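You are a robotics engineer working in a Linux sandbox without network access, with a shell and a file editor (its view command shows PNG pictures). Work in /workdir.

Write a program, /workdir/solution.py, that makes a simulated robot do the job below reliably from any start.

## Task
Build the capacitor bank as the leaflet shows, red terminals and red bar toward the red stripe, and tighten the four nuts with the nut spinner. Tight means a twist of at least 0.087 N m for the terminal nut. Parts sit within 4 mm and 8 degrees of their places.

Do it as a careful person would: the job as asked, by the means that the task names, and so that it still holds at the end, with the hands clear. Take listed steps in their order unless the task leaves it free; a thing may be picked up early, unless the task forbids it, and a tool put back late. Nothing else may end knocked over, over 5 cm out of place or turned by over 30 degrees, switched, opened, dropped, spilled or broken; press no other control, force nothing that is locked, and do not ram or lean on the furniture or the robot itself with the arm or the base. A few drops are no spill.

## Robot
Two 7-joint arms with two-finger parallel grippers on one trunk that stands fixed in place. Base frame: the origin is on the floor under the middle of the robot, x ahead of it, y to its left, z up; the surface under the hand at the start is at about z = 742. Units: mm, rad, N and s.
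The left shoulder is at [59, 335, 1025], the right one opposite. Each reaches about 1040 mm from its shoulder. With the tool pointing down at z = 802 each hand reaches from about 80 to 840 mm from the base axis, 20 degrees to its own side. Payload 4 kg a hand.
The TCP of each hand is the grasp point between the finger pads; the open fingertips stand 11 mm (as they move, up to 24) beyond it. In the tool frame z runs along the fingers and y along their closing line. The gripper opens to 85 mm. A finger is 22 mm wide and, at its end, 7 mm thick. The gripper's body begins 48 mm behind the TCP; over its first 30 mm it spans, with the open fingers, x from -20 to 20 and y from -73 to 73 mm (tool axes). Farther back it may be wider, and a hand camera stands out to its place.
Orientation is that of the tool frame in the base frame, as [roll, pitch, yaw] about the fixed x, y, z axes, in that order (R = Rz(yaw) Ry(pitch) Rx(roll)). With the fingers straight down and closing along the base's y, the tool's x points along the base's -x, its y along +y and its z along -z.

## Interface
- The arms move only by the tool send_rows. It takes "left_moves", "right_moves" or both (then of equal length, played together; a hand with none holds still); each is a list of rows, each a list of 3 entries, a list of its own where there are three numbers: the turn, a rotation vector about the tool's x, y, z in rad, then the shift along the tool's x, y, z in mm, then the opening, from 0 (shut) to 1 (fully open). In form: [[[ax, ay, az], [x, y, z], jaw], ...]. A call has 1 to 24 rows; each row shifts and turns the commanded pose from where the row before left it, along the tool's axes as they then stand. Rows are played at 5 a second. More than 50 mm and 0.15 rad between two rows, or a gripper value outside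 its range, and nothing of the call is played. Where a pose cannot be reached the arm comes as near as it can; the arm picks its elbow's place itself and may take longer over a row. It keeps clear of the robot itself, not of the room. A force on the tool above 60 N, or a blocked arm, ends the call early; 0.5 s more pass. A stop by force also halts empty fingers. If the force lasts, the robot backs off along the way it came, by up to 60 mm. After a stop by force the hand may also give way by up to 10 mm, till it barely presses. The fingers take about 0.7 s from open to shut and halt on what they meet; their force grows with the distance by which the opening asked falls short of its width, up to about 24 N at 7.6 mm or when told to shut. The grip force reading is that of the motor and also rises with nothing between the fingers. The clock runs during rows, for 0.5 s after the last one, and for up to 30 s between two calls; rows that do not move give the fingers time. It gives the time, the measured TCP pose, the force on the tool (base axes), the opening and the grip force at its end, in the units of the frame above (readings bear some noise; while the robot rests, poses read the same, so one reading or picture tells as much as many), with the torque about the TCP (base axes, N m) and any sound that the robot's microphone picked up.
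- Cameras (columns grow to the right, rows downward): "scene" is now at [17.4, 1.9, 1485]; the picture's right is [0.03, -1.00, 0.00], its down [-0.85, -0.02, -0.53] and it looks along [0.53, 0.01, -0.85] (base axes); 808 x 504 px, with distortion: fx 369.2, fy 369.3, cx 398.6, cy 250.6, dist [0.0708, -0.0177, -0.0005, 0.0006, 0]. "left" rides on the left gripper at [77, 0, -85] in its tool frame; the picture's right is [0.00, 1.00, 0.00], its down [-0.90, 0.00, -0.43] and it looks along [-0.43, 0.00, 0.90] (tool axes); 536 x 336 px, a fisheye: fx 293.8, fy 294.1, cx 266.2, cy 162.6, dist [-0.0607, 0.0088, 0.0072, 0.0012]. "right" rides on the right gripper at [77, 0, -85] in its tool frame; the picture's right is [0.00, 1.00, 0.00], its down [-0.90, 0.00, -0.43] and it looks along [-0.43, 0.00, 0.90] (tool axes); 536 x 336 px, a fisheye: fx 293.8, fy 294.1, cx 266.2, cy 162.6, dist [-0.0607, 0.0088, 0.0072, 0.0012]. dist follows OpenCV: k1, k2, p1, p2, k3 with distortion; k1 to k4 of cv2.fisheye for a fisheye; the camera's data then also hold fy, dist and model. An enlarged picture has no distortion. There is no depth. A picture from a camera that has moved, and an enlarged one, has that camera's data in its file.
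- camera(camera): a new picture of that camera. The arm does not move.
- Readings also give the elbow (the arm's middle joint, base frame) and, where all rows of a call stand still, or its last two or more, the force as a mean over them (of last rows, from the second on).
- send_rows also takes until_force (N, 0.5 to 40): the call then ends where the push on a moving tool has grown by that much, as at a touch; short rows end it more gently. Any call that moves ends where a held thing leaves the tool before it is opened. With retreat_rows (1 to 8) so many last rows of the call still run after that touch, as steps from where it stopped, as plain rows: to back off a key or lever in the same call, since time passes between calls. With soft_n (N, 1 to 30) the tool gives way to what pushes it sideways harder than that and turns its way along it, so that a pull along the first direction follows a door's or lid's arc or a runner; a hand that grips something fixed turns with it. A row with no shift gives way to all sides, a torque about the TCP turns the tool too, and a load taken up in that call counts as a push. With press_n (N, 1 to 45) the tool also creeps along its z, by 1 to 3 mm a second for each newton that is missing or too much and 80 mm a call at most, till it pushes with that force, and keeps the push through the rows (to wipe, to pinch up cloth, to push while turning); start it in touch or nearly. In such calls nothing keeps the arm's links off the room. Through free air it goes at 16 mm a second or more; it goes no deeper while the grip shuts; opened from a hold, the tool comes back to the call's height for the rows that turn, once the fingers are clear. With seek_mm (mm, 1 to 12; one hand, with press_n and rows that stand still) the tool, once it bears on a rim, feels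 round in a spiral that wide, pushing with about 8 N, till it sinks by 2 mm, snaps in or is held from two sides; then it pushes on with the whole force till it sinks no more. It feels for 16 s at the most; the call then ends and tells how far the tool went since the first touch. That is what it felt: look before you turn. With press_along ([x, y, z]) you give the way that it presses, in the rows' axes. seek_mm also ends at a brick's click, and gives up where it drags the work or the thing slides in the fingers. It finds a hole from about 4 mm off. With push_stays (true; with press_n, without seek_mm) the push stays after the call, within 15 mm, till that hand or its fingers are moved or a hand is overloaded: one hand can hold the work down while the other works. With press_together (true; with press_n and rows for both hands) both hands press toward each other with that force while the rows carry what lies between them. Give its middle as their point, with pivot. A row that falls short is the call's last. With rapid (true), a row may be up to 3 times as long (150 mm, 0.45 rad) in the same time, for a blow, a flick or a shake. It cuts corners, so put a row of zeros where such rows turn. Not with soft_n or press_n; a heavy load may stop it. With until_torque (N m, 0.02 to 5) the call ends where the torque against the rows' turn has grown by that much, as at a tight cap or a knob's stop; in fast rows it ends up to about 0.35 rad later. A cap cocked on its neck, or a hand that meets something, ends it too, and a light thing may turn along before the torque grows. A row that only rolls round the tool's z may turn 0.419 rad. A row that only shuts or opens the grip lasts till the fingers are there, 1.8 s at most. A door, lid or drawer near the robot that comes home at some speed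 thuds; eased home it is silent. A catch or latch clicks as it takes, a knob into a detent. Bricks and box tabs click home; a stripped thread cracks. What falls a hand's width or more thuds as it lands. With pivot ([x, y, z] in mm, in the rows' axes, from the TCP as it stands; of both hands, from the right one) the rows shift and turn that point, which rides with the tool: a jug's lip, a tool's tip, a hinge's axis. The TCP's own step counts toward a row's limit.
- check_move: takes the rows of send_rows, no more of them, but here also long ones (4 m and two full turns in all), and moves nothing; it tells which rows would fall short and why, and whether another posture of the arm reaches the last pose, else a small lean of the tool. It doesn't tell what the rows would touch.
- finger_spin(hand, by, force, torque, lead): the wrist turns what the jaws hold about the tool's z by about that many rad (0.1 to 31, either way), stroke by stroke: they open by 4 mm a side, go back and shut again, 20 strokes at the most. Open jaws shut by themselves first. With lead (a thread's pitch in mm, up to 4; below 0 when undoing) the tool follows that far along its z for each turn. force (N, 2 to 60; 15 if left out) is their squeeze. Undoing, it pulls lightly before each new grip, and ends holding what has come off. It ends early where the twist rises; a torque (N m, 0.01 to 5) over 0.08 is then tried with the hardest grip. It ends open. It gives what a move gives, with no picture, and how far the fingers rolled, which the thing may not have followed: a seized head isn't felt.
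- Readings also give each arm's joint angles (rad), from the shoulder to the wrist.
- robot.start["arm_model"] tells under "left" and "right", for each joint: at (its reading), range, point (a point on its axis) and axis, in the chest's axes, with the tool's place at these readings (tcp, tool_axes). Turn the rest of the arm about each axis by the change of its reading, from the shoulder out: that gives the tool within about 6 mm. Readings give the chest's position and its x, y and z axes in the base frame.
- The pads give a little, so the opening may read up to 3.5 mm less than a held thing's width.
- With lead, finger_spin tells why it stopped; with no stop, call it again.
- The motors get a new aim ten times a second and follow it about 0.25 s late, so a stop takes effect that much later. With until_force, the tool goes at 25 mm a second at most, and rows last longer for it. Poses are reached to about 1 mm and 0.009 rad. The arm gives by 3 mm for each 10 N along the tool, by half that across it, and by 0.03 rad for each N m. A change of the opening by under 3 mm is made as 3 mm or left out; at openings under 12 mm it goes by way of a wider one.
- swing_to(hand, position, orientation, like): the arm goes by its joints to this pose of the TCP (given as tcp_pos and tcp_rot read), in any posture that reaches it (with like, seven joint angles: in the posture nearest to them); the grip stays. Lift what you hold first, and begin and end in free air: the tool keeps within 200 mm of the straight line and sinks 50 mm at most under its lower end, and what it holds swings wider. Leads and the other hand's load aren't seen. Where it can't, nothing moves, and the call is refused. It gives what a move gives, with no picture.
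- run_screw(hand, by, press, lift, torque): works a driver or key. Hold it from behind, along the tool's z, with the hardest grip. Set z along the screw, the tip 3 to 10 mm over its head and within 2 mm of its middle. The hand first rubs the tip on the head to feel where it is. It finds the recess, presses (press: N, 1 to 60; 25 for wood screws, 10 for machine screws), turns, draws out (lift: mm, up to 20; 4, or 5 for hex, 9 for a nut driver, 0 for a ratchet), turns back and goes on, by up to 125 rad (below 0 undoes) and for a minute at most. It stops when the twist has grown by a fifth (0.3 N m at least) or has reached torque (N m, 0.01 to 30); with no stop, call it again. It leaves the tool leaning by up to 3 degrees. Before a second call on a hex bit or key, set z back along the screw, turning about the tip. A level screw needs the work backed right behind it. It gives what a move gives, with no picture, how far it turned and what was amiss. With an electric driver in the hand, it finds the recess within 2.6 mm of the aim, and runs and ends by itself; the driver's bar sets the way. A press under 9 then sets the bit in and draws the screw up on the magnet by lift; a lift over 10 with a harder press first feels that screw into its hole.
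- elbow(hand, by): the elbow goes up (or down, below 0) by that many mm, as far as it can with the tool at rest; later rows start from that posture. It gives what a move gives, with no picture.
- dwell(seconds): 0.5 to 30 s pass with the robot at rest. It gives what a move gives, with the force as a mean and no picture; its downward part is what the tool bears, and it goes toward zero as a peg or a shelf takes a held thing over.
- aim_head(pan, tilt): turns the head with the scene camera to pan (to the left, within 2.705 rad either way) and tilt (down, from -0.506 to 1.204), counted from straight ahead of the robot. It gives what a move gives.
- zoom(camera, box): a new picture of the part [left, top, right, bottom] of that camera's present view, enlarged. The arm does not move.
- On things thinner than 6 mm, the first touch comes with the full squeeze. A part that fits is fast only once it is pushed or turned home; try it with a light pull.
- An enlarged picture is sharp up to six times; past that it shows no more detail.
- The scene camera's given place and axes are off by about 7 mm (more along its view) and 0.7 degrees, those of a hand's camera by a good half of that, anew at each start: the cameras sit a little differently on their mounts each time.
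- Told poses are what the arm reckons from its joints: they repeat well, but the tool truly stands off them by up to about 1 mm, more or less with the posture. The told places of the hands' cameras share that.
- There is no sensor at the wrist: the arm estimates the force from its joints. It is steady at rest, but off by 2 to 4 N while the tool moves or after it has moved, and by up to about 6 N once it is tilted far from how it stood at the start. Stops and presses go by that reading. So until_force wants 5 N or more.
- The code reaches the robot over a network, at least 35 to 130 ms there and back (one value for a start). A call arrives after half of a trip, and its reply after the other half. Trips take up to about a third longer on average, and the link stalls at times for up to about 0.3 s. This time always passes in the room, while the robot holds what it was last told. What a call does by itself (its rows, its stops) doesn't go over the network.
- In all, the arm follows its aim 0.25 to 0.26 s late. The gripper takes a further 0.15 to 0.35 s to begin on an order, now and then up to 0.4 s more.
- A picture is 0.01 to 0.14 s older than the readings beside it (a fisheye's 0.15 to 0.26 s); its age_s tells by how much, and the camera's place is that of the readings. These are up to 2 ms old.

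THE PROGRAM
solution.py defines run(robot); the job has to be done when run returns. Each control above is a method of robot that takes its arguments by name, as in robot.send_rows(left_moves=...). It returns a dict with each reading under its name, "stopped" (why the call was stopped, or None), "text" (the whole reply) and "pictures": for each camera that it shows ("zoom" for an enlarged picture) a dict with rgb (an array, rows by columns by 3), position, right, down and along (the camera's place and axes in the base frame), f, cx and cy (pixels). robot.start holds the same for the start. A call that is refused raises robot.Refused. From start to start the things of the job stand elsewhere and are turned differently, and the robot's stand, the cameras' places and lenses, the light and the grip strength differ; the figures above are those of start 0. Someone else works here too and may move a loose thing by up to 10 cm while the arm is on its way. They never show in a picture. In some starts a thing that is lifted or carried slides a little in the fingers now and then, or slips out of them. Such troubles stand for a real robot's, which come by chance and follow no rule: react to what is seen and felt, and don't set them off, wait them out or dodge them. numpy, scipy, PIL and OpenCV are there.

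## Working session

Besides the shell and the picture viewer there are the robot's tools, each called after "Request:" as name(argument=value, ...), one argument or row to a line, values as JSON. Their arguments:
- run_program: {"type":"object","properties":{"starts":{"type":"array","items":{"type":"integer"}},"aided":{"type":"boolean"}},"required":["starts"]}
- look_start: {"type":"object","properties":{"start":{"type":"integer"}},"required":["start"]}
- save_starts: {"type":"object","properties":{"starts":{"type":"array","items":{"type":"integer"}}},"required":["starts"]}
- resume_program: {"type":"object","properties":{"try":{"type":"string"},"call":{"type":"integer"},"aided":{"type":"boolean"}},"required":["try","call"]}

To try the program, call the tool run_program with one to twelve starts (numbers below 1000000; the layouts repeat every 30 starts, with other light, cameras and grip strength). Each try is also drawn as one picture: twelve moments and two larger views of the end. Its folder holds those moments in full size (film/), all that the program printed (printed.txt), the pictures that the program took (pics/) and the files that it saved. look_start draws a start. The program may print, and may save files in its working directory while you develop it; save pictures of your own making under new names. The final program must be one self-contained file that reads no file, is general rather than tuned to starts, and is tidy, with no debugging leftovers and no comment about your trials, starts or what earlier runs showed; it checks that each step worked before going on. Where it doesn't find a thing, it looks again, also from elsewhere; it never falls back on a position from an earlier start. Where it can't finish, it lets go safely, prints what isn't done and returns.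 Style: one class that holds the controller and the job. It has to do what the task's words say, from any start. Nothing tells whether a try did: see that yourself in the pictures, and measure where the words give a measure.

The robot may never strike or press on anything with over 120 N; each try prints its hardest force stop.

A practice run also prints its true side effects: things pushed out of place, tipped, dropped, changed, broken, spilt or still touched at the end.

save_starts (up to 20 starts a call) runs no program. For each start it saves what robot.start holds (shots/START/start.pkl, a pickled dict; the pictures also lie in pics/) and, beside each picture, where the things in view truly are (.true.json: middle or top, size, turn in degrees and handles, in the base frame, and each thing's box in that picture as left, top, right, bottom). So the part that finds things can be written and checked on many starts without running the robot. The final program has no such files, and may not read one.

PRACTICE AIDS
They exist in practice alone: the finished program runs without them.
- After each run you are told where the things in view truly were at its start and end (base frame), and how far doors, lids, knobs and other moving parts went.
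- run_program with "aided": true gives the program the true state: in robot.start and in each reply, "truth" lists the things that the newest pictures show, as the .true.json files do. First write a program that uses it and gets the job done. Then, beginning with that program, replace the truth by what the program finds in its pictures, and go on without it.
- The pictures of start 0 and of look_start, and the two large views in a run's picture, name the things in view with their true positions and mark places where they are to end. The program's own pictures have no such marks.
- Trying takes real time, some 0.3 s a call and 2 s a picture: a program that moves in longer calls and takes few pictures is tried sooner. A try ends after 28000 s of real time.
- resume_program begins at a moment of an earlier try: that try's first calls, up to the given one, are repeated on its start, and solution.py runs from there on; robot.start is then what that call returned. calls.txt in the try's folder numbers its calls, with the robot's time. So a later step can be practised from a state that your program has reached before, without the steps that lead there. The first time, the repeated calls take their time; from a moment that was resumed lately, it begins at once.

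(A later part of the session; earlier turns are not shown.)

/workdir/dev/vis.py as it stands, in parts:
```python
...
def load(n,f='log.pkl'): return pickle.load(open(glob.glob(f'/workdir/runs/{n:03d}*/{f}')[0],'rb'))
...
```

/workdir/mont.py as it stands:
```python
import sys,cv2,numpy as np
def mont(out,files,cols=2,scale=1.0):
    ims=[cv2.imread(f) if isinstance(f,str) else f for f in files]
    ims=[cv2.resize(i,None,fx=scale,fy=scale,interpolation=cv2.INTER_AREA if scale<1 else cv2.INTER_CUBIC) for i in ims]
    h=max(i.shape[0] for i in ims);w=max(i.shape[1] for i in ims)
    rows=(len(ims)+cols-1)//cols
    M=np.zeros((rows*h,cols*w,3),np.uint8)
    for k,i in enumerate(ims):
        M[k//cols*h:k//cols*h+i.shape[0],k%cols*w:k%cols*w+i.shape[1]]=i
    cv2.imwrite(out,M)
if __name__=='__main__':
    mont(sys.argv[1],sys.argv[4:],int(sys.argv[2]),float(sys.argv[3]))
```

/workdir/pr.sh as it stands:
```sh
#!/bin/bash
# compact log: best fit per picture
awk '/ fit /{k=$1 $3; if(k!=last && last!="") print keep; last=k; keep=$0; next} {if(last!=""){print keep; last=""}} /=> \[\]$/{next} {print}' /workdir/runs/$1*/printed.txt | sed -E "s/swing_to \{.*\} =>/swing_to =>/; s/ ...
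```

View /workdir/pics/a.png

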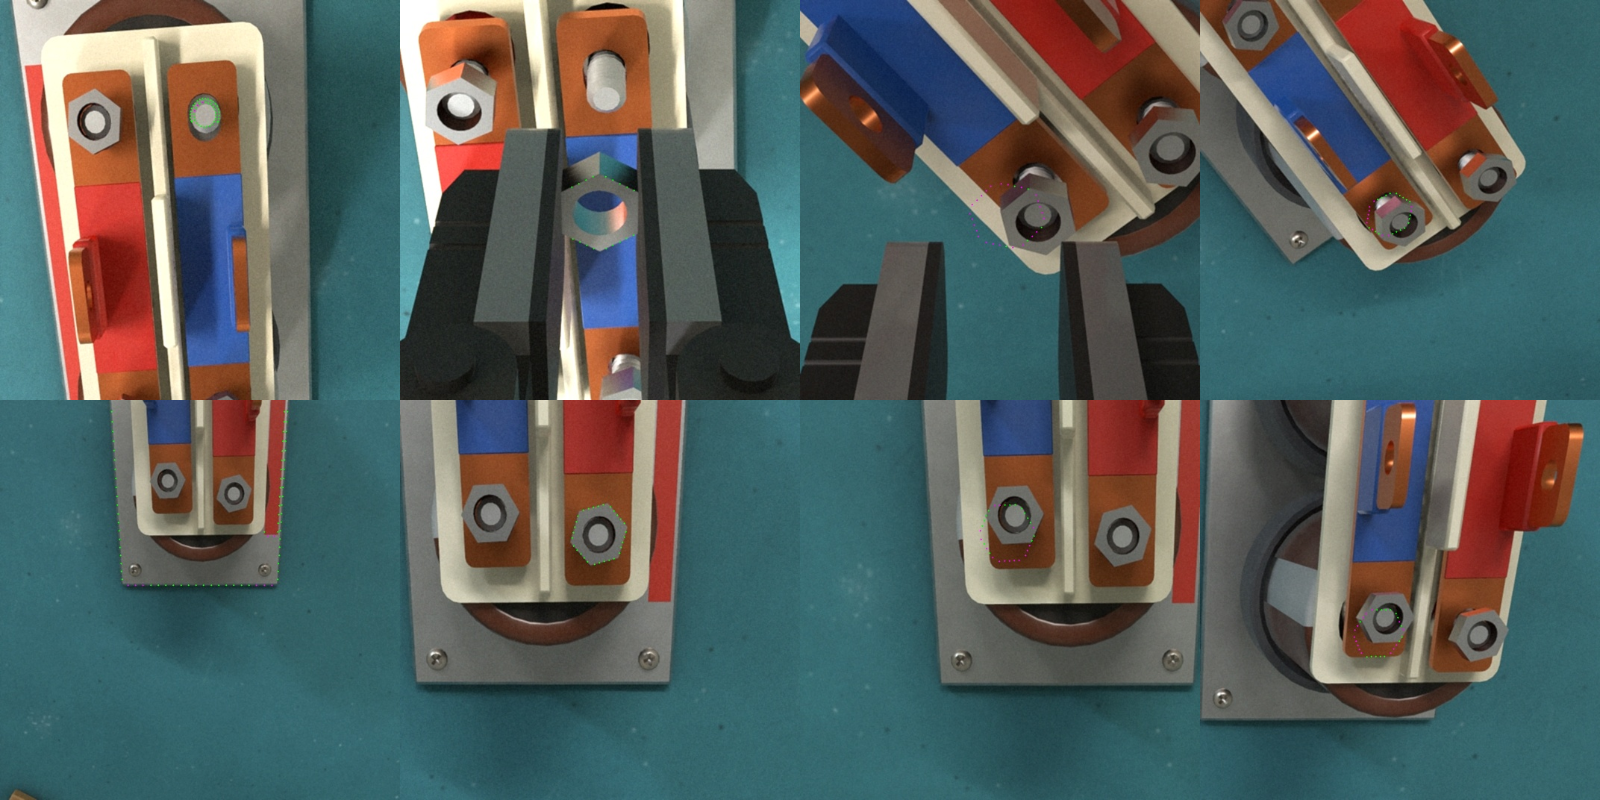

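```bash
cd /workdir; ./pr.sh 018_start2 300 | sed -n '/MARK g 1 call/,/Trouble: the nut 1/p' | grep -v "grip\|let_go\|fetch\|attempt\|lower\|sees\|q=0.[23][0-9] (5" | cut -c1-170 | head -120
```

```text
=== MARK g 1 call 267 t 412.5
   [271] fit holder q=0.58 (526.0 84.7 740.5 | -94.9) d=(0.7 1.7 0.0 | 1.1)
[271 t419 r716] sight left holder [525.39  84.59 740.54] -> True
   [275] fit nut q=1.00 (527.5 106.0 756.5 | -95.0) d=(-0.3 -0.3 0.0 | -0.1)
[275 t422 r721] plan nut -> [1, left, (0.0 0.0 24.3 | 180.0 0.0 30.0), 1]
   [280] fit nut q=1.00 (527.4 105.7 756.5 | -95.1) d=(0.4 -0.1 0.0 | -0.1)
   [287] fit nut q=1.00 (527.8 105.7 779.8 | -0.3 0.4 -95.1) d=(1.0 0.4 0.4 | -0.2 0.3 0.2)
[287 t439 r747] check_hold left -> True (1.1 0.1 23.9 | 179.8 -0.3 29.8)
[287 t439 r747] pick left nut (0.0 0.0 24.3 | 180.0 0.0 30.0) -> True
   [291] fit stud q=0.70 (387.9 186.5 841.5 | 93.9) d=(-0.3 -0.4 -0.0 | -0.0)
   [292] send_rows {} => ['heard: thud', 'stopped in row 4 (left hand): the held thing left the tool']
Trouble: the left hand did not arrive (stopped in row 4 (left hand): the held thing left the tool)
   [298] fit plate q=0.95 (399.7 155.7 740.5 | 94.0) d=(3.3 -1.5 0.0 | -2.0)
[298 t466 r798] sight left plate [399.59 155.36 740.54] -> True
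   [302] fit holder q=0.84 (525.4 84.6 740.5 | -95.2) d=(-0.9 0.3 0.0 | 0.8)
[302 t470 r805] sight left holder [526.04  84.73 740.54] -> True
   [308] fit nut q=1.00 (523.7 63.6 756.5 | -95.1) d=(0.0 0.2 0.0 | 0.1)
[308 t474 r814] plan nut -> [1, left, (0.0 0.0 24.3 | 180.0 0.0 150.0), 1]
   [313] fit nut q=1.00 (523.6 63.5 756.5 | -95.1) d=(0.1 -0.1 0.0 | 0.1)
   [320] fit nut q=1.00 (523.5 64.1 779.9 | -0.1 -0.3 -95.0) d=(-0.7 0.5 0.9 | -0.3 -0.4 0.1)
[320 t485 r832] check_hold left -> True (0.8 0.1 23.4 | 179.7 0.4 149.9)
[320 t485 r832] pick left nut (0.0 0.0 24.3 | 180.0 0.0 150.0) -> True
   [324] fit stud q=0.63 (387.8 186.1 841.5 | 94.0) d=(-1.0 -0.2 0.0 | -0.0)
   [329] fit nut q=1.00 (388.1 186.5 867.4 | -0.3 -0.7 -25.4) d=(0.1 -0.0 0.6 | -0.1 -0.1 -0.1)
[329 t498 r857] check_hold left -> True (0.7 0.1 22.8 | 179.6 0.6 150.0)
   [339] fit nut q=0.80 (388.1 185.7 840.5 | 55.0) d=(-0.3 -0.4 0.0 | -13.4)
[339 t514 r908] start_nut 2 -> None
=== MARK g 2 call 340 t 515.6
   [344] fit holder q=0.58 (525.9 84.7 740.5 | -95.0) d=(0.7 1.5 0.0 | 1.0)
[344 t522 r920] sight left holder [525.44  84.58 740.54] -> True
   [352] fit nut q=1.00 (519.9 22.1 756.5 | -95.1) d=(-0.1 -0.4 0.0 | -0.1)
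[352 t528 r931] plan nut -> [1, left, (0.0 0.0 24.3 | 180.0 0.0 30.0), 1]
   [357] fit nut q=1.00 (519.5 22.2 756.5 | -95.1) d=(-0.1 -0.5 0.0 | 0.0)
   [367] fit nut q=1.00 (519.3 21.5 780.1 | -0.5 0.3 -95.6) d=(0.4 0.3 0.8 | -0.2 0.3 -0.1)
[367 t547 r961] check_hold left -> True (0.5 -0.0 23.5 | 179.8 -0.3 30.1)
[367 t547 r961] pick left nut (0.0 0.0 24.3 | 180.0 0.0 30.0) -> True
   [371] fit stud q=0.55 (409.2 188.3 841.5 | 94.0) d=(-0.3 0.3 0.0 | -0.0)
   [375] fit stud q=1.00 (409.1 186.8 841.5 | 94.0) d=(-1.8 0.5 0.0 | -0.0)
   [380] fit nut q=1.00 (409.3 186.8 866.5 | -0.3 0.3 95.8) d=(0.3 -0.1 -0.1 | 0.0)
[380 t568 r998] check_hold left -> True (0.7 0.2 23.6 | 179.7 -0.3 30.1)
   [391] fit nut q=0.47 (409.0 187.4 840.5 | 164.6) d=(0.3 -0.6 0.0 | 1.2)
   [395] fit nut q=1.00 (409.0 185.1 840.5 | 164.4) d=(-0.3 1.7 0.0 | 1.1)
[395 t593 r1048] start_nut 3 -> None
=== MARK g 3 call 396 t 594.0
   [400] fit holder q=0.58 (526.0 84.9 740.5 | -95.0) d=(0.7 1.2 0.0 | 1.0)
[400 t598 r1054] sight left holder [525.88  84.74 740.54] -> True
   [412] fit nut q=0.43 (441.9 89.2 740.5 | 154.9) d=(-1.1 0.4 0.0 | -9.0)
[412 t606 r1069] sight left nut [525.97  84.88 740.54] -> False
   [416] fit nut q=1.00 (300.8 223.6 740.5 | 171.8) d=(-0.1 -0.8 0.0 | -12.2)
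[416 t610 r1074] sight left nut [399.7  155.75 740.54] -> True
[416 t610 r1075] plan nut -> [1, left, (0.0 0.0 24.3 | -180.0 0.0 -150.0), 0]
   [421] fit nut q=1.00 (300.8 223.6 740.5 | 172.1) d=(-0.0 -0.0 0.0 | 0.3)
   [429] fit nut q=1.00 (300.8 224.5 761.3 | 0.1 -0.3 172.4) d=(-0.9 -0.2 0.4 | 0.1 -0.4 0.1)
[429 t632 r1102] check_hold left -> True (0.9 0.3 23.9 | -179.9 0.4 -150.1)
[429 t632 r1102] pick left nut (0.0 0.0 24.3 | -180.0 0.0 -150.0) -> True
   [433] fit stud q=0.55 (391.5 126.2 841.5 | 94.0) d=(1.0 0.3 0.0 | -0.0)
   [437] fit stud q=1.00 (390.8 123.3 841.5 | 94.0) d=(-1.9 1.1 0.0 | -0.0)
   [442] fit nut q=0.94 (391.0 123.5 866.1 | 0.3 -0.1 -93.3) d=(0.3 -0.3 0.2 | -0.0 -0.1 0.1)
[442 t650 r1140] check_hold left -> True (0.8 -0.1 23.6 | -179.9 0.4 -150.2)
   [450] fit nut q=0.80 (390.6 123.4 840.5 | -24.8) d=(-0.3 -0.0 -0.0 | 0.5)
[450 t666 r1182] start_nut 4 -> None
=== MARK g 4 call 451 t 667.1
   [455] fit plate q=0.75 (400.2 155.1 740.5 | 93.7) d=(-0.7 -0.4 0.0 | -0.2)
   [457] fit nut q=0.97 (413.3 125.0 840.5 | 143.5) d=(-0.4 0.2 0.0 | -1.6)
   [459] fit nut q=1.00 (391.4 123.4 840.5 | -25.2) d=(0.1 0.9 0.0 | -0.2)
   [473] fit plate q=0.82 (400.0 155.3 740.5 | 94.0) d=(0.3 0.1 0.0 | 0.3)
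   [475] fit nut q=0.97 (413.5 125.7 840.5 | 146.8) d=(0.0 -0.4 0.0 | 3.0)
   [477] fit nut q=1.00 (391.8 122.9 840.5 | -21.9) d=(0.7 -0.5 0.0 | 3.0)
[477 t706 r1236] straighten capacitor 1 -> None
=== MARK g capacitor 1 call 478 t 707.1
   [482] fit plate q=0.87 (400.1 155.6 740.5 | 93.9) d=(0.3 -0.1 0.0 | -0.1)
   [484] fit nut q=1.00 (409.1 184.9 840.5 | 165.7) d=(0.3 0.1 0.0 | 1.3)
   [486] fit nut q=0.67 (389.7 186.1 840.5 | 53.7) d=(1.1 -0.6 0.0 | -1.3)
   [504] fit plate q=0.85 (400.3 155.6 740.5 | 93.8) d=(-0.0 -0.2 0.0 | -0.1)
   [506] fit nut q=1.00 (409.5 186.6 840.5 | 175.0) d=(0.2 -1.8 0.0 | 9.3)
   [508] fit nut q=0.60 (388.0 185.7 840.5 | 49.4) d=(-1.4 1.3 0.0 | -4.2)
   [523] fit plate q=0.90 (400.4 155.6 740.5 | 93.9) d=(-0.0 -0.1 0.0 | 0.0)
   [525] fit nut q=1.00 (409.7 188.0 840.5 | 179.6) d=(0.1 -1.3 -0.0 | 4.6)
   [527] fit nut q=1.00 (388.0 185.5 840.5 | 70.7) d=(-0.3 0.0 0.0 | 21.4)
[527 t761 r1320] straighten capacitor 2 -> None
=== MARK g capacitor 2 call 528 t 762.0
   [532] fit spinner q=0.41 (314.1 -73.5 753.8 | -0.0 2.2 -0.3) d=(3.1 1.5 0.1 | -0.3)
[532 t766 r1327] sight left spinner [298.  -76.  755.3] -> False
[536 t774 r1338] survey -> None
   [540] fit spinner q=0.24 (307.0 -73.2 753.8 | 0.0 2.2 -0.7) d=(-2.0 1.8 -0.1 | -0.7)
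[540 t782 r1348] sight left spinner [302.  -76.  755.3] -> False
[544 t790 r1358] survey -> None
   [548] fit spinner q=0.26 (307.7 -72.4 753.8 | -0.0 2.2 -1.0) d=(-1.3 2.6 -0.1 | -1.0)
[548 t799 r1369] sight left spinner [300.  -76.  755.3] -> False
[552 t805 r1376] sight left spinner [330. 220. 742.] -> False
   [556] fit spinner q=0.45 (314.9 -73.8 753.8 | -0.0 2.2 0.3) d=(3.9 -0.8 0.1 | 0.3)
[556 t809 r1382] sight left spinner [330.  40. 742.] -> False
   [560] fit spinner q=0.33 (308.1 -73.3 753.8 | 0.0 2.2 -0.1) d=(-0.9 1.7 -0.0 | -0.1)
[560 t814 r1388] sight left spinner [ 330. -140.  742.] -> False
[566 t824 r1401] sight right spinner [ 330. -320.  742.] -> False
[572 t832 r1411] sight left spinner [500. 220. 742.] -> False
[576 t836 r1416] sight left spinner [500.  40. 742.] -> False
[580 t840 r1421] sight left spinner [ 500. -140.  742.] -> False
[586 t850 r1433] sight right spinner [ 500. -320.  742.] -> False
[592 t859 r1443] sight left spinner [650. 220. 742.] -> False
[596 t863 r1448] sight left spinner [650.  40. 742.] -> False
[600 t867 r1453] sight left spinner [ 650. -140.  742.] -> False
[606 t879 r1465] sight right spinner [ 650. -320.  742.] -> False
Trouble: the spinner is nowhere to be seen
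   [612] fit plate q=0.87 (400.2 155.6 740.5 | 93.9) d=(2.4 -1.5 0.0 | -2.1)
[612 t889 r1477] sight left plate [382. 150. 742.] -> True
[616 t896 r1485] survey -> None
   [620] fit spinner q=0.28 (307.5 -72.3 753.8 | 0.0 2.2 -1.0) d=(-1.5 2.7 -0.1 | -1.0)
[620 t905 r1496] sight left spinner [300.  -76.  755.3] -> False
[624 t913 r1507] survey -> None
   [628] fit spinner q=0.27 (308.3 -73.0 753.8 | -0.0 2.2 -0.7) d=(-0.7 2.0 -0.0 | -0.7)
[628 t921 r1517] sight left spinner [302.  -76.  755.3] -> False
[632 t928 r1527] survey -> None
   [636] fit spinner q=0.28 (309.9 -73.3 753.8 | -0.0 2.2 -0.6) d=(0.9 1.7 0.0 | -0.6)
[636 t936 r1536] sight left spinner [300.  -76.  755.3] -> False
[640 t942 r1543] sight left spinner [330. 220. 742.] -> False
   [644] fit spinner q=0.49 (314.9 -73.5 753.8 | 0.0 2.2 0.4) d=(3.9 -0.5 0.1 | 0.4)
[644 t947 r1549] sight left spinner [330.  40. 742.] -> True
[644 t947 r1549] plan spinner -> [1, right, (0.0 0.0 13.5 | 180.0 0.0 0.0), 0]
   [650] fit spinner q=0.47 (313.7 -72.9 754.1 | -0.0 2.2 -0.2) d=(3.8 1.6 0.1 | -0.2)
```

```bash
cd /workdir; ./pr.sh 018_start2 300 | sed -n '/\[650\] fit/,$p' | grep -v "grip\|let_go\|fetch\|attempt\|lower\|sees" | cut -c1-170 | head -40;  python3 -c "
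import cv2,numpy as np
fs=['018_start2/f0532_spinner','018_start2/f0644_spinner','018_start61/f0967_spinner','018_start61/f0991_spinner','018_start60/f0622_spinner','018_start60/f0642_spinner','018_start60/f0756_spinner','018_start61/f0745_spinner']
ims=[cv2.resize(cv2.imread('runs/'+f+'.jpg'),(480,480),interpolation=cv2.INTER_AREA) for f in fs]
cv2.imwrite('pics/a.png',np.vstack([np.hstack(ims[:4]),np.hstack(ims[4:])]))"
```

```text
   [650] fit spinner q=0.47 (313.7 -72.9 754.1 | -0.0 2.2 -0.2) d=(3.8 1.6 0.1 | -0.2)
[650 t960 r1565] sight right spinner [314.89 -73.5  753.84] -> True
   [655] fit spinner q=0.60 (314.1 -73.1 754.1 | 0.0 2.2 -0.4) d=(0.5 -0.2 0.0 | -0.2)
   [664] fit spinner q=0.78 (313.8 -72.9 796.9 | 0.2 6.2 0.0) d=(-0.3 0.4 -1.1 | 0.0 4.0 0.6)
[664 t977 r1589] check_hold right -> True (-0.3 -0.4 14.7 | -180.0 -4.0 -0.6) [133.63  -1.91  23.98]
[664 t977 r1589] pick right spinner (0.0 0.0 13.5 | 180.0 0.0 0.0) -> True
   [671] fit spinner q=0.85 (422.5 12.5 1030.2 | 25.8 88.5 -74.6) d=(0.2 -0.2 1.6 | -0.1 -5.3 0.0)
[671 t991 r1612] check_hold right -> True (-0.1 -0.2 13.1 | 180.0 1.4 -0.7) [134.18  -1.73   9.92]
   [679] fit spinner q=0.37 (422.5 12.7 1029.1 | 39.7 88.9 -60.5) d=(0.9 -0.1 0.6 | -0.0 0.6 -0.0)
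[685 t1015 r1654] hand_over left (-60.0 0.0 0.0 | 90.0 0.0 90.0) 30.00 -> None
[690 t1032 r1683] take_spinner left -> None
   [694] fit nut q=0.27 (396.4 128.2 842.0 | -177.8) d=(0.3 -1.4 0.0 | 13.4)
   [698] fit nut q=0.43 (396.2 125.2 842.0 | 115.3) d=(-1.2 1.2 0.0 | -13.4)
   [702] fit nut q=0.43 (396.3 127.2 842.0 | 125.1) d=(0.4 -0.2 0.0 | -23.7)
   [706] fit nut q=0.37 (396.1 126.2 842.0 | 154.2) d=(0.0 0.7 0.0 | 5.4)
   [710] fit nut q=0.47 (396.0 126.4 842.0 | 137.9) d=(0.2 0.6 0.0 | -10.8)
Trouble: the nut 1 is not seen in its place
   [721] fit spinner q=0.92 (423.1 13.9 1028.6 | 168.8 89.2 69.1) d=(1.3 0.4 -0.6 | 0.0 0.6 0.3)
[721 t1082 r1785] check_hold left -> True (0.4 -0.6 61.3 | -24.6 -89.3 -65.4) [  1.02  -2.   195.61]
[727 t1093 r1802] hand_over right (0.0 0.0 13.5 | 180.0 0.0 0.0) 27 -> None
   [737] fit spinner q=0.80 (313.6 -72.4 780.9 | -0.0 7.8 0.1) d=(-0.3 0.2 1.1 | 0.0 3.1 0.3)
[737 t1114 r1839] check_hold right -> True (-0.4 -0.2 16.4 | -180.0 -5.6 -0.3) [133.28  -0.89  29.65]
[741 t1123 r1850] put_down right (314.1 -73.1 754.1 | 0.0 2.2 -0.4) -> None
[741 t1123 r1850] return_spinner left -> None
   [747] fit plate q=0.85 (400.2 155.7 740.5 | 93.9) d=(2.7 0.7 0.0 | 1.9)
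[747 t1136 r1865] sight left plate [382. 156. 742.] -> True
   [751] fit spinner q=0.32 (310.0 -72.9 753.8 | -0.0 2.2 -0.2) d=(1.1 1.3 0.0 | -0.2)
[751 t1140 r1872] sight left spinner [313.91 -73.23 751.78] -> False
[755 t1148 r1881] survey -> None
   [759] fit spinner q=0.28 (309.9 -73.1 753.8 | 0.0 2.2 0.0) d=(0.8 -0.1 0.0 | 0.0)
[759 t1156 r1890] sight left spinner [300.  -76.  755.3] -> False
[763 t1163 r1900] survey -> None
   [767] fit spinner q=0.27 (309.5 -73.2 753.8 | 0.0 2.2 -0.0) d=(0.5 -0.2 0.0 | -0.0)
[767 t1171 r1910] sight left spinner [300.  -76.  755.3] -> False
[771 t1177 r1917] sight left spinner [330. 220. 742.] -> False
   [775] fit spinner q=0.53 (314.1 -73.5 753.8 | -0.0 2.2 0.9) d=(3.1 -0.5 0.1 | 0.9)
[775 t1182 r1923] sight left spinner [330.  40. 742.] -> True
[775 t1182 r1923] plan spinner -> [1, right, (0.0 0.0 13.5 | 180.0 0.0 0.0), 0]
   [781] fit spinner q=0.47 (312.7 -72.9 754.1 | 0.0 2.2 0.2) d=(3.6 1.6 0.1 | 0.2)
[781 t1194 r1939] sight right spinner [314.09 -73.46 753.84] -> True
```

View /workdir/pics/a.png

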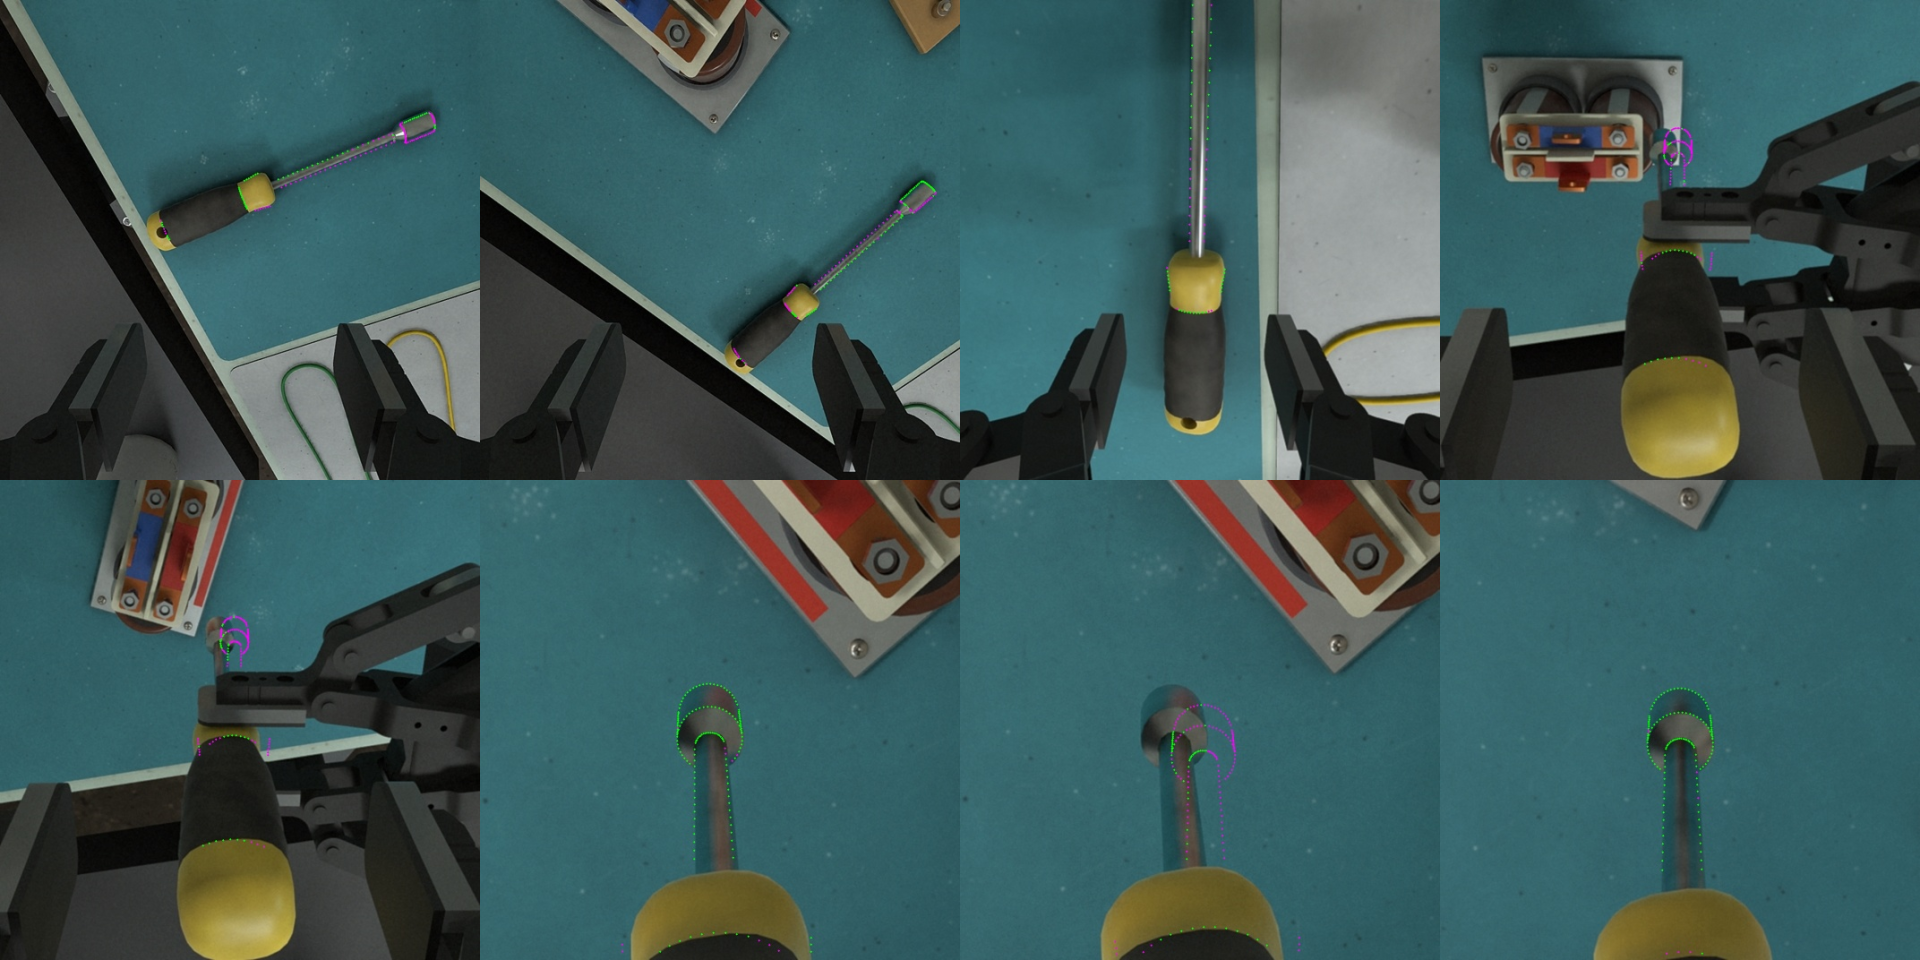

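```bash
cd /workdir; ls shots; ./pr.sh 018_start71 300 | sed -n '/MARK g barrier/,/Trouble/p' | cut -c1-170 | head -30; echo; ./pr.sh 018_start72 300 | sed -n '/MARK g barrier/,/Trouble/p' | grep -v "False" | cut -c1-170 | head -24; for s in 61 72; do ./pr.sh 018_start$s 300 | sed -n '/MARK prepare/,/MARK g capacitor 1/p' | cut -c1-150 | head -12; done; cat dev/lay.py dev/ik.py
```

```text
0
1
10
11
12
13
14
2
3
4
5
6
7
8
9
=== MARK g barrier call 171 t 285.3
   [175] fit red bar q=0.90 (693.4 -31.4 741.3 | 83.7) d=(-0.6 1.5 0.0 | -0.3)
[175 t290 r459] sight left red bar [684. -32. 742.] -> True
[175 t290 r459] plan red bar -> [-0.60, left, (0.0 -5.2 39.8 | 180.0 0.0 0.0), 0]
[175 t290 r459] plan red bar -> [-0.60, left, (0.0 -5.2 39.8 | 180.0 0.0 0.0), 0]
Trouble: the left hand did not arrive (out of reach)

=== MARK g barrier call 177 t 299.8
   [181] fit red bar q=0.93 (488.6 -116.2 741.8 | -94.1) d=(-0.8 -0.4 0.0 | -2.1)
[181 t303 r474] sight left red bar [ 490. -126.  742.] -> True
[181 t303 r474] plan red bar -> [-0.78, left, (0.0 -5.2 39.8 | 180.0 0.0 180.0), 0]
[181 t303 r475] plan red bar -> [-0.78, left, (0.0 -5.2 39.8 | 180.0 0.0 180.0), 0]
   [186] fit red bar q=0.89 (488.6 -117.2 741.8 | -94.3) d=(1.0 0.0 0.0 | -0.2)
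[189 t322 r495] lower left (483.4 -116.8 781.6 | 180.0 0.0 85.7) -> 9.12 F [2.0, 0.6, 1.3] w 16.9
   [194] fit red bar q=0.85 (488.1 -116.9 741.8 | -94.4) d=(0.7 0.6 0.0 | -2.4)
[194 t326 r502] sight left red bar [ 488.55 -117.21  741.81] -> True
[194 t326 r502] plan red bar -> [-0.82, left, (0.0 -5.2 39.8 | 180.0 0.0 180.0), 0]
[194 t326 r503] plan red bar -> [-0.82, left, (0.0 -5.2 39.8 | 180.0 0.0 180.0), 0]
   [199] fit red bar q=0.92 (488.2 -117.4 741.8 | -94.3) d=(0.5 0.2 0.0 | 0.1)
[201 t335 r513] lower left (483.1 -117.0 781.6 | 180.0 0.0 85.7) -> 8.32 F [1.9, 1.2, 2.0] w 16.9
   [206] fit red bar q=0.83 (488.0 -116.7 741.8 | -94.4) d=(0.4 -1.2 0.0 | 1.6)
[206 t340 r519] sight left red bar [ 488.24 -117.42  741.81] -> True
[206 t340 r519] plan red bar -> [-0.82, left, (0.0 -5.2 39.8 | 180.0 0.0 180.0), 0]
[206 t340 r520] plan red bar -> [-0.82, left, (0.0 -5.2 39.8 | 180.0 0.0 180.0), 0]
   [211] fit red bar q=0.87 (488.5 -117.1 741.8 | -94.3) d=(0.4 0.5 0.0 | 0.1)
[216 t350 r531] lower left (483.3 -116.7 781.6 | 180.0 0.0 85.7) -> 9.22 F [1.3, 0.3, 0.7] w 16.9
   [221] fit red bar q=0.88 (488.1 -116.7 741.8 | -94.2) d=(0.5 0.6 0.0 | -2.2)
[221 t355 r539] sight left red bar [ 488.5  -117.13  741.81] -> True
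[221 t355 r539] plan red bar -> [-0.82, left, (0.0 -5.2 39.8 | 180.0 0.0 180.0), 0]
[221 t355 r539] plan red bar -> [-0.82, left, (0.0 -5.2 39.8 | 180.0 0.0 180.0), 0]
   [226] fit red bar q=0.87 (488.5 -117.4 741.8 | -94.2) d=(0.6 0.5 0.0 | -0.1)
=== MARK prepare  call 59 t 125.0
   [63] fit capacitor q=0.91 (265.4 258.9 741.2 | 57.1) d=(1.9 0.4 0.0 | -6.9)
[63 t130 r220] sight left capacitor 1 [268. 256. 742.] -> True
[63 t130 r220] plan capacitor 1 -> [0.75, right, (0.0 0.0 74.8 | 180.0 0.0 0.0), 0]
   [70] fit capacitor q=0.93 (265.2 258.8 741.6 | 57.6) d=(-1.6 0.3 0.0 | 5.6)
[70 t153 r254] sight right capacitor 1 [265.44 258.86 741.15] -> True
   [75] fit capacitor q=0.92 (265.2 258.4 741.6 | 58.2) d=(-0.3 -0.2 0.0 | 0.5)
[78 t166 r273] lower right (265.2 258.4 816.4 | 180.0 0.0 58.2) -> 0.27 F [-0.8, 1.8, 1.9] w 70.4
[80 t170 r277] grip right 0 -> 49.90 F [-0.1, 2.1, 0.5] w 49.9
   [83] fit capacitor q=0.87 (265.2 258.6 801.7 | -0.1 0.0 57.9) d=(0.5 -0.0 -0.2 | 0.1 0.0 -0.5)
[83 t172 r284] check_hold right -> True (0.5 0.0 75.1 | -179.9 -0.0 0.5)
[83 t172 r284] pick right capacitor 1 (0.0 0.0 74.8 | 180.0 0.0 0.0) -> True
=== MARK prepare  call 59 t 122.2
   [63] fit capacitor q=0.93 (298.2 2.5 741.8 | 115.4) d=(0.5 -1.9 0.0 | -8.6)
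[63 t126 r203] sight left capacitor 1 [298.  -8. 742.] -> True
[63 t126 r203] plan capacitor 1 -> [1, left, (0.0 0.0 74.8 | 180.0 0.0 180.0), 0]
   [68] fit capacitor q=0.00 (297.6 2.9 741.8 | 115.4) d=(0.6 0.4 0.0 | 0.0)
[68 t135 r216] pick left capacitor 1 (0.0 0.0 74.8 | 180.0 0.0 180.0) -> False
   [72] fit capacitor q=0.79 (243.6 23.5 741.8 | 115.1) d=(-0.2 -0.3 0.0 | -8.9)
[72 t139 r222] sight left capacitor 1 [298.24   2.48 741.81] -> True
[72 t139 r222] plan capacitor 1 -> [1, left, (0.0 0.0 74.8 | 180.0 0.0 180.0), 0]
   [77] fit capacitor q=0.96 (243.1 23.7 741.8 | 114.3) d=(0.4 0.4 0.0 | -0.7)
[79 t148 r234] lower left (243.1 23.7 816.7 | -180.0 0.0 -65.7) -> 0.45 F [0.9, -0.4, 0.5] w 70.6
[82 t151 r239] grip left 0 -> 50.00 F [-0.8, 0.3, 0.5] w 50.0
import json,numpy as np
SH={'L':np.array([59,335.]),'R':np.array([59,-335.])}
short={'capacitor clamp plate':'plate','brown stud capacitor':'cap','cream insulating barrier':'barr','red bus bar':'red','blue bus bar':'blue','wooden peg holder':'hold','nut spinner':'spin'}
def things(s): return json.load(open(f'/workdir/shots/{s}/pics/000_scene.true.json'))['things']
if __name__=='__main__':
  for s in range(15):
    o=[]
    for t in things(s):
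        if t['name'] in short:
            c=np.array(t['centre'][:2]);o.append(f"{short[t['name']]}({c[0]:.0f},{c[1]:.0f},{t['yaw']:.0f})L{np.linalg.norm(c-SH['L']):.0f}R{np.linalg.norm(c-SH['R']):.0f}")
    print(s,' '.join(o))
from t import *
d=pickle.load(open('../shots/3/start.pkl','rb'));AM=d['arm_model']
def fk(h,q,full=False):
    m=AM[h];T=np.eye(4);pts=[]
    for a,p,x,q0 in zip(q,m['point'],m['axis'],m['at']):
        pts.append(place(T,p)+[0,0,1024.7]);T=T@frame(p)@frame(turn=np.array(x)/norm(x)*(a-q0))@frame(-np.array(p))
    E=np.eye(4);E[:3,:3]=np.array(m['tool_axes']).T;E[:3,3]=m['tcp'];T=frame((0,0,1024.7))@T@E
    return (T,np.array(pts)) if full else T
def ik(h,G,q):
    q=np.array(q,float);q0=q.copy();e=lambda q:(lambda D:np.r_[D[:3,3]/300,turn_of(D)])(inv(fk(h,q))@G)
    for i in range(80):
        r=e(q);J=np.column_stack([(e(q+1e-5*u)-r)/1e-5 for u in np.eye(7)]);Jp=J.T@inv(J@J.T+1e-3*np.eye(6))
        dq=-Jp@r+(np.eye(7)-np.linalg.pinv(J)@J)@(q0-q)*.1*(i<60);q+=dq*min(1,.3/abs(dq).max())
    return q,norm(e(q))
if __name__=='__main__':
  for h,sg in(('right',1),('left',-1)):
    for H,psi in(((450,-20,1030),50),((450,-20,1030),70),((450,-20,1030),90),((420,0,1030),80)):
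        H=np.array(H)*[1,sg,1];psi=np.radians(psi)*sg
        T0=downward(*H,psi+np.pi);q,_=ik(h,T0,[.7,.4,0,1.4,0,1.3,2.8*1] if 0 else [.68,.4,0,1.4,0,1.3,-2.5])
        G=T0@frame(turn=(0,-np.pi/2,0));out=[]
        qs=q.copy()
        for a in np.linspace(0,np.pi/2,7)[1:]: q,e=ik(h,T0@frame(turn=(0,-a,0)),q)
        path=np.array([fk(h,qs+(q-qs)*t)[:3,3] for t in np.linspace(0,1,9)])
        print(h,H,np.degrees(psi),'x',G[:3,0],'z',G[:3,2],'\n   q0',qs,'q',q,'%.3f'%e,'elbow',fk(h,q,1)[1][3],'dev',(path-H).min(0),(path-H).max(0))
```

```bash
cd /workdir/dev; sed -i "s/'nut spinner':'spin'}/'nut spinner':'spin','capacitor bank leaflet':'leaf'}/" lay.py; python3 lay.py; python3 -c "
from t import *
ims=[]
for s in (11,12,4,2,1,0):
    im=cv2.imread(f'../shots/{s}/pics/000_scene.png');ims.append(cv2.resize(im[30:400,150:680],None,fx=1.2,fy=1.2,interpolation=cv2.INTER_CUBIC))
mont('../pics/a.png',ims,3)
d=pickle.load(open('../shots/3/start.pkl','rb'));print(d['arm_model']['left'])"
```

```text
0 plate(458,44,-27)L494R550 cap(624,276,128)L568R832 cap(430,-85,20)L560R447 barr(557,-91,-140)L655R555 red(663,118,105)L642R755 blue(368,235,-158)L325R648 spin(492,-218,10)L702R449 hold(579,70,-90)L584R659 leaf(806,117,-86)L778R873
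1 plate(405,76,-100)L432R537 cap(432,217,10)L391R666 cap(265,259,57)L220R629 barr(484,313,-86)L426R775 red(277,156,65)L282R537 blue(324,-80,133)L492R368 hold(558,3,-84)L599R603 spin(495,-202,-7)L692R456 leaf(744,23,-86)L753R773
2 plate(399,156,94)L384R597 cap(575,232,165)L526R767 cap(361,316,-159)L303R718 barr(275,126,67)L301R509 red(418,-23,11)L507R476 blue(490,-67,96)L589R508 spin(334,-73,0)L492R380 hold(525,85,-95)L529R627 leaf(754,146,-84)L720R845
3 plate(543,170,159)L511R699 cap(338,-101,-147)L518R364 cap(367,200,-5)L336R617 barr(578,-192,168)L740R538 red(436,-162,81)L624R415 blue(336,-18,-165)L449R421 hold(468,-16,-75)L539R519 spin(389,-275,4)L694R335 leaf(794,10,-95)L804R812
4 plate(446,252,-111)L396R703 cap(325,103,-77)L353R512 cap(352,-97,126)L522R377 barr(446,-158,90)L627R426 red(578,-66,123)L656R585 blue(260,-126,91)L503R290 spin(421,-260,-5)L696R370 hold(484,-16,-91)L551R531 leaf(759,32,-89)L763R790
5 plate(401,-86,-76)L542R423 cap(557,9,-108)L595R605 cap(516,-113,-12)L640R508 barr(595,-201,-14)L758R552 red(529,118,172)L518R653 blue(379,-341,112)L748R320 spin(564,-356,9)L856R505 hold(634,16,-94)L658R674 leaf(857,28,-90)L855R877
6 plate(400,38,-179)L452R505 cap(272,-121,-65)L503R302 cap(264,2,-46)L391R394 barr(468,-121,84)L613R462 red(309,-191,161)L582R289 blue(403,-165,-77)L607R384 spin(344,-274,11)L672R291 hold(551,-10,-102)L601R590 leaf(740,-6,-100)L762R756
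7 plate(369,132,-5)L371R561 cap(429,-34,99)L523R477 cap(560,133,-15)L540R686 barr(553,-172,-51)L708R520 red(407,-160,-65)L605R390 blue(334,-137,76)L546R339 spin(516,-293,-2)L777R459 hold(606,-16,-64)L650R633 leaf(797,-76,-86)L845R782
8 plate(314,-8,23)L427R415 cap(312,232,-40)L273R621 cap(453,26,89)L501R534 barr(467,-140,-104)L626R452 red(435,180,145)L407R638 blue(587,-49,125)L653R600 spin(427,-228,-3)L673R383 hold(563,131,-52)L544R686 leaf(763,-25,-90)L791R769
9 plate(454,-51,-92)L552R486 cap(550,109,-114)L541R662 cap(545,210,54)L502R730 barr(538,-216,121)L730R494 red(445,-208,-123)L666R406 blue(346,-120,-4)L538R359 spin(422,-323,-4)L751R363 hold(598,-23,-86)L647R623 leaf(808,-116,-88)L874R780
10 plate(439,-58,91)L547R470 cap(508,130,25)L494R646 cap(341,-89,-98)L509R374 barr(618,-70,-99)L690R619 red(366,221,-98)L327R635 blue(613,74,122)L612R689 spin(501,-252,16)L735R450 hold(549,-4,-91)L596R591 leaf(793,95,-97)L772R851
11 plate(476,-17,-94)L546R524 cap(480,173,164)L451R660 cap(650,72,152)L647R718 barr(363,-222,-13)L635R324 red(693,-32,83)L733R703 blue(358,-41,-92)L480R419 spin(555,-195,17)L726R515 hold(577,-50,-90)L645R591 leaf(828,-115,-88)L891R800
12 plate(415,-80,-90)L547R438 cap(298,2,115)L410R413 cap(466,107,81)L467R601 barr(436,-241,-77)L688R389 red(488,-117,-94)L623R481 blue(269,-162,40)L540R272 hold(545,-58,-88)L625R559 spin(451,-367,6)L804R393 leaf(698,-187,-86)L825R656
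13 plate(434,52,-93)L470R539 cap(418,186,77)L389R633 cap(463,-147,-149)L629R446 barr(293,33,124)L382R436 red(586,-70,146)L665R590 blue(396,-147,79)L588R386 spin(506,-262,13)L746R453 hold(551,106,-79)L543R661 leaf(756,58,-94)L750R800
14 plate(315,117,-131)L336R519 cap(430,-215,70)L663R390 cap(473,54,-154)L500R568 barr(544,-243,19)L755R494 red(297,-150,18)L540R301 blue(468,-99,0)L596R472 hold(576,-50,-111)L645R590 leaf(760,-74,-94)L812R748 spin(354,-350,-9)L746R295
{'at': [-0.15097, 0.37437, -0.51557, 1.50535, 0.18902, 1.31161, 2.75971], 'range': [[-3.05433, 3.05433], [-2.19911, 2.19911], [-3.05433, 3.05433], [0.03491, 2.53073], [-3.05433, 3.05433], [-2.04204, 2.04204], [-3.05433, 3.05433]], 'point': [[60.0, 330.0, -128.4], [59.2, 335.3, 0.0], [134.3, 353.2, 195.8], [208.3, 358.8, 392.8], [393.1, 277.6, 340.5], [488.0, 239.2, 313.3], [487.9, 239.2, 145.8]], 'axis': [[0.0, 0.0, -1.0], [-0.1504, 0.9886, 0.0], [0.3615, 0.055, 0.9307], [0.3228, 0.9291, -0.1803], [0.8965, -0.3613, -0.2565], [0.3741, 0.9274, 0.0012], [0.0002, 0.0013, -1.0]], 'slides': [False, False, False, False, False, False, False], 'tcp': [488.0, 239.4, 3.8], 'tool_axes': [[-1.0, 0.0016, -0.0002], [0.0016, 1.0, 0.0013], [0.0002, 0.0013, -1.0]]}
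```

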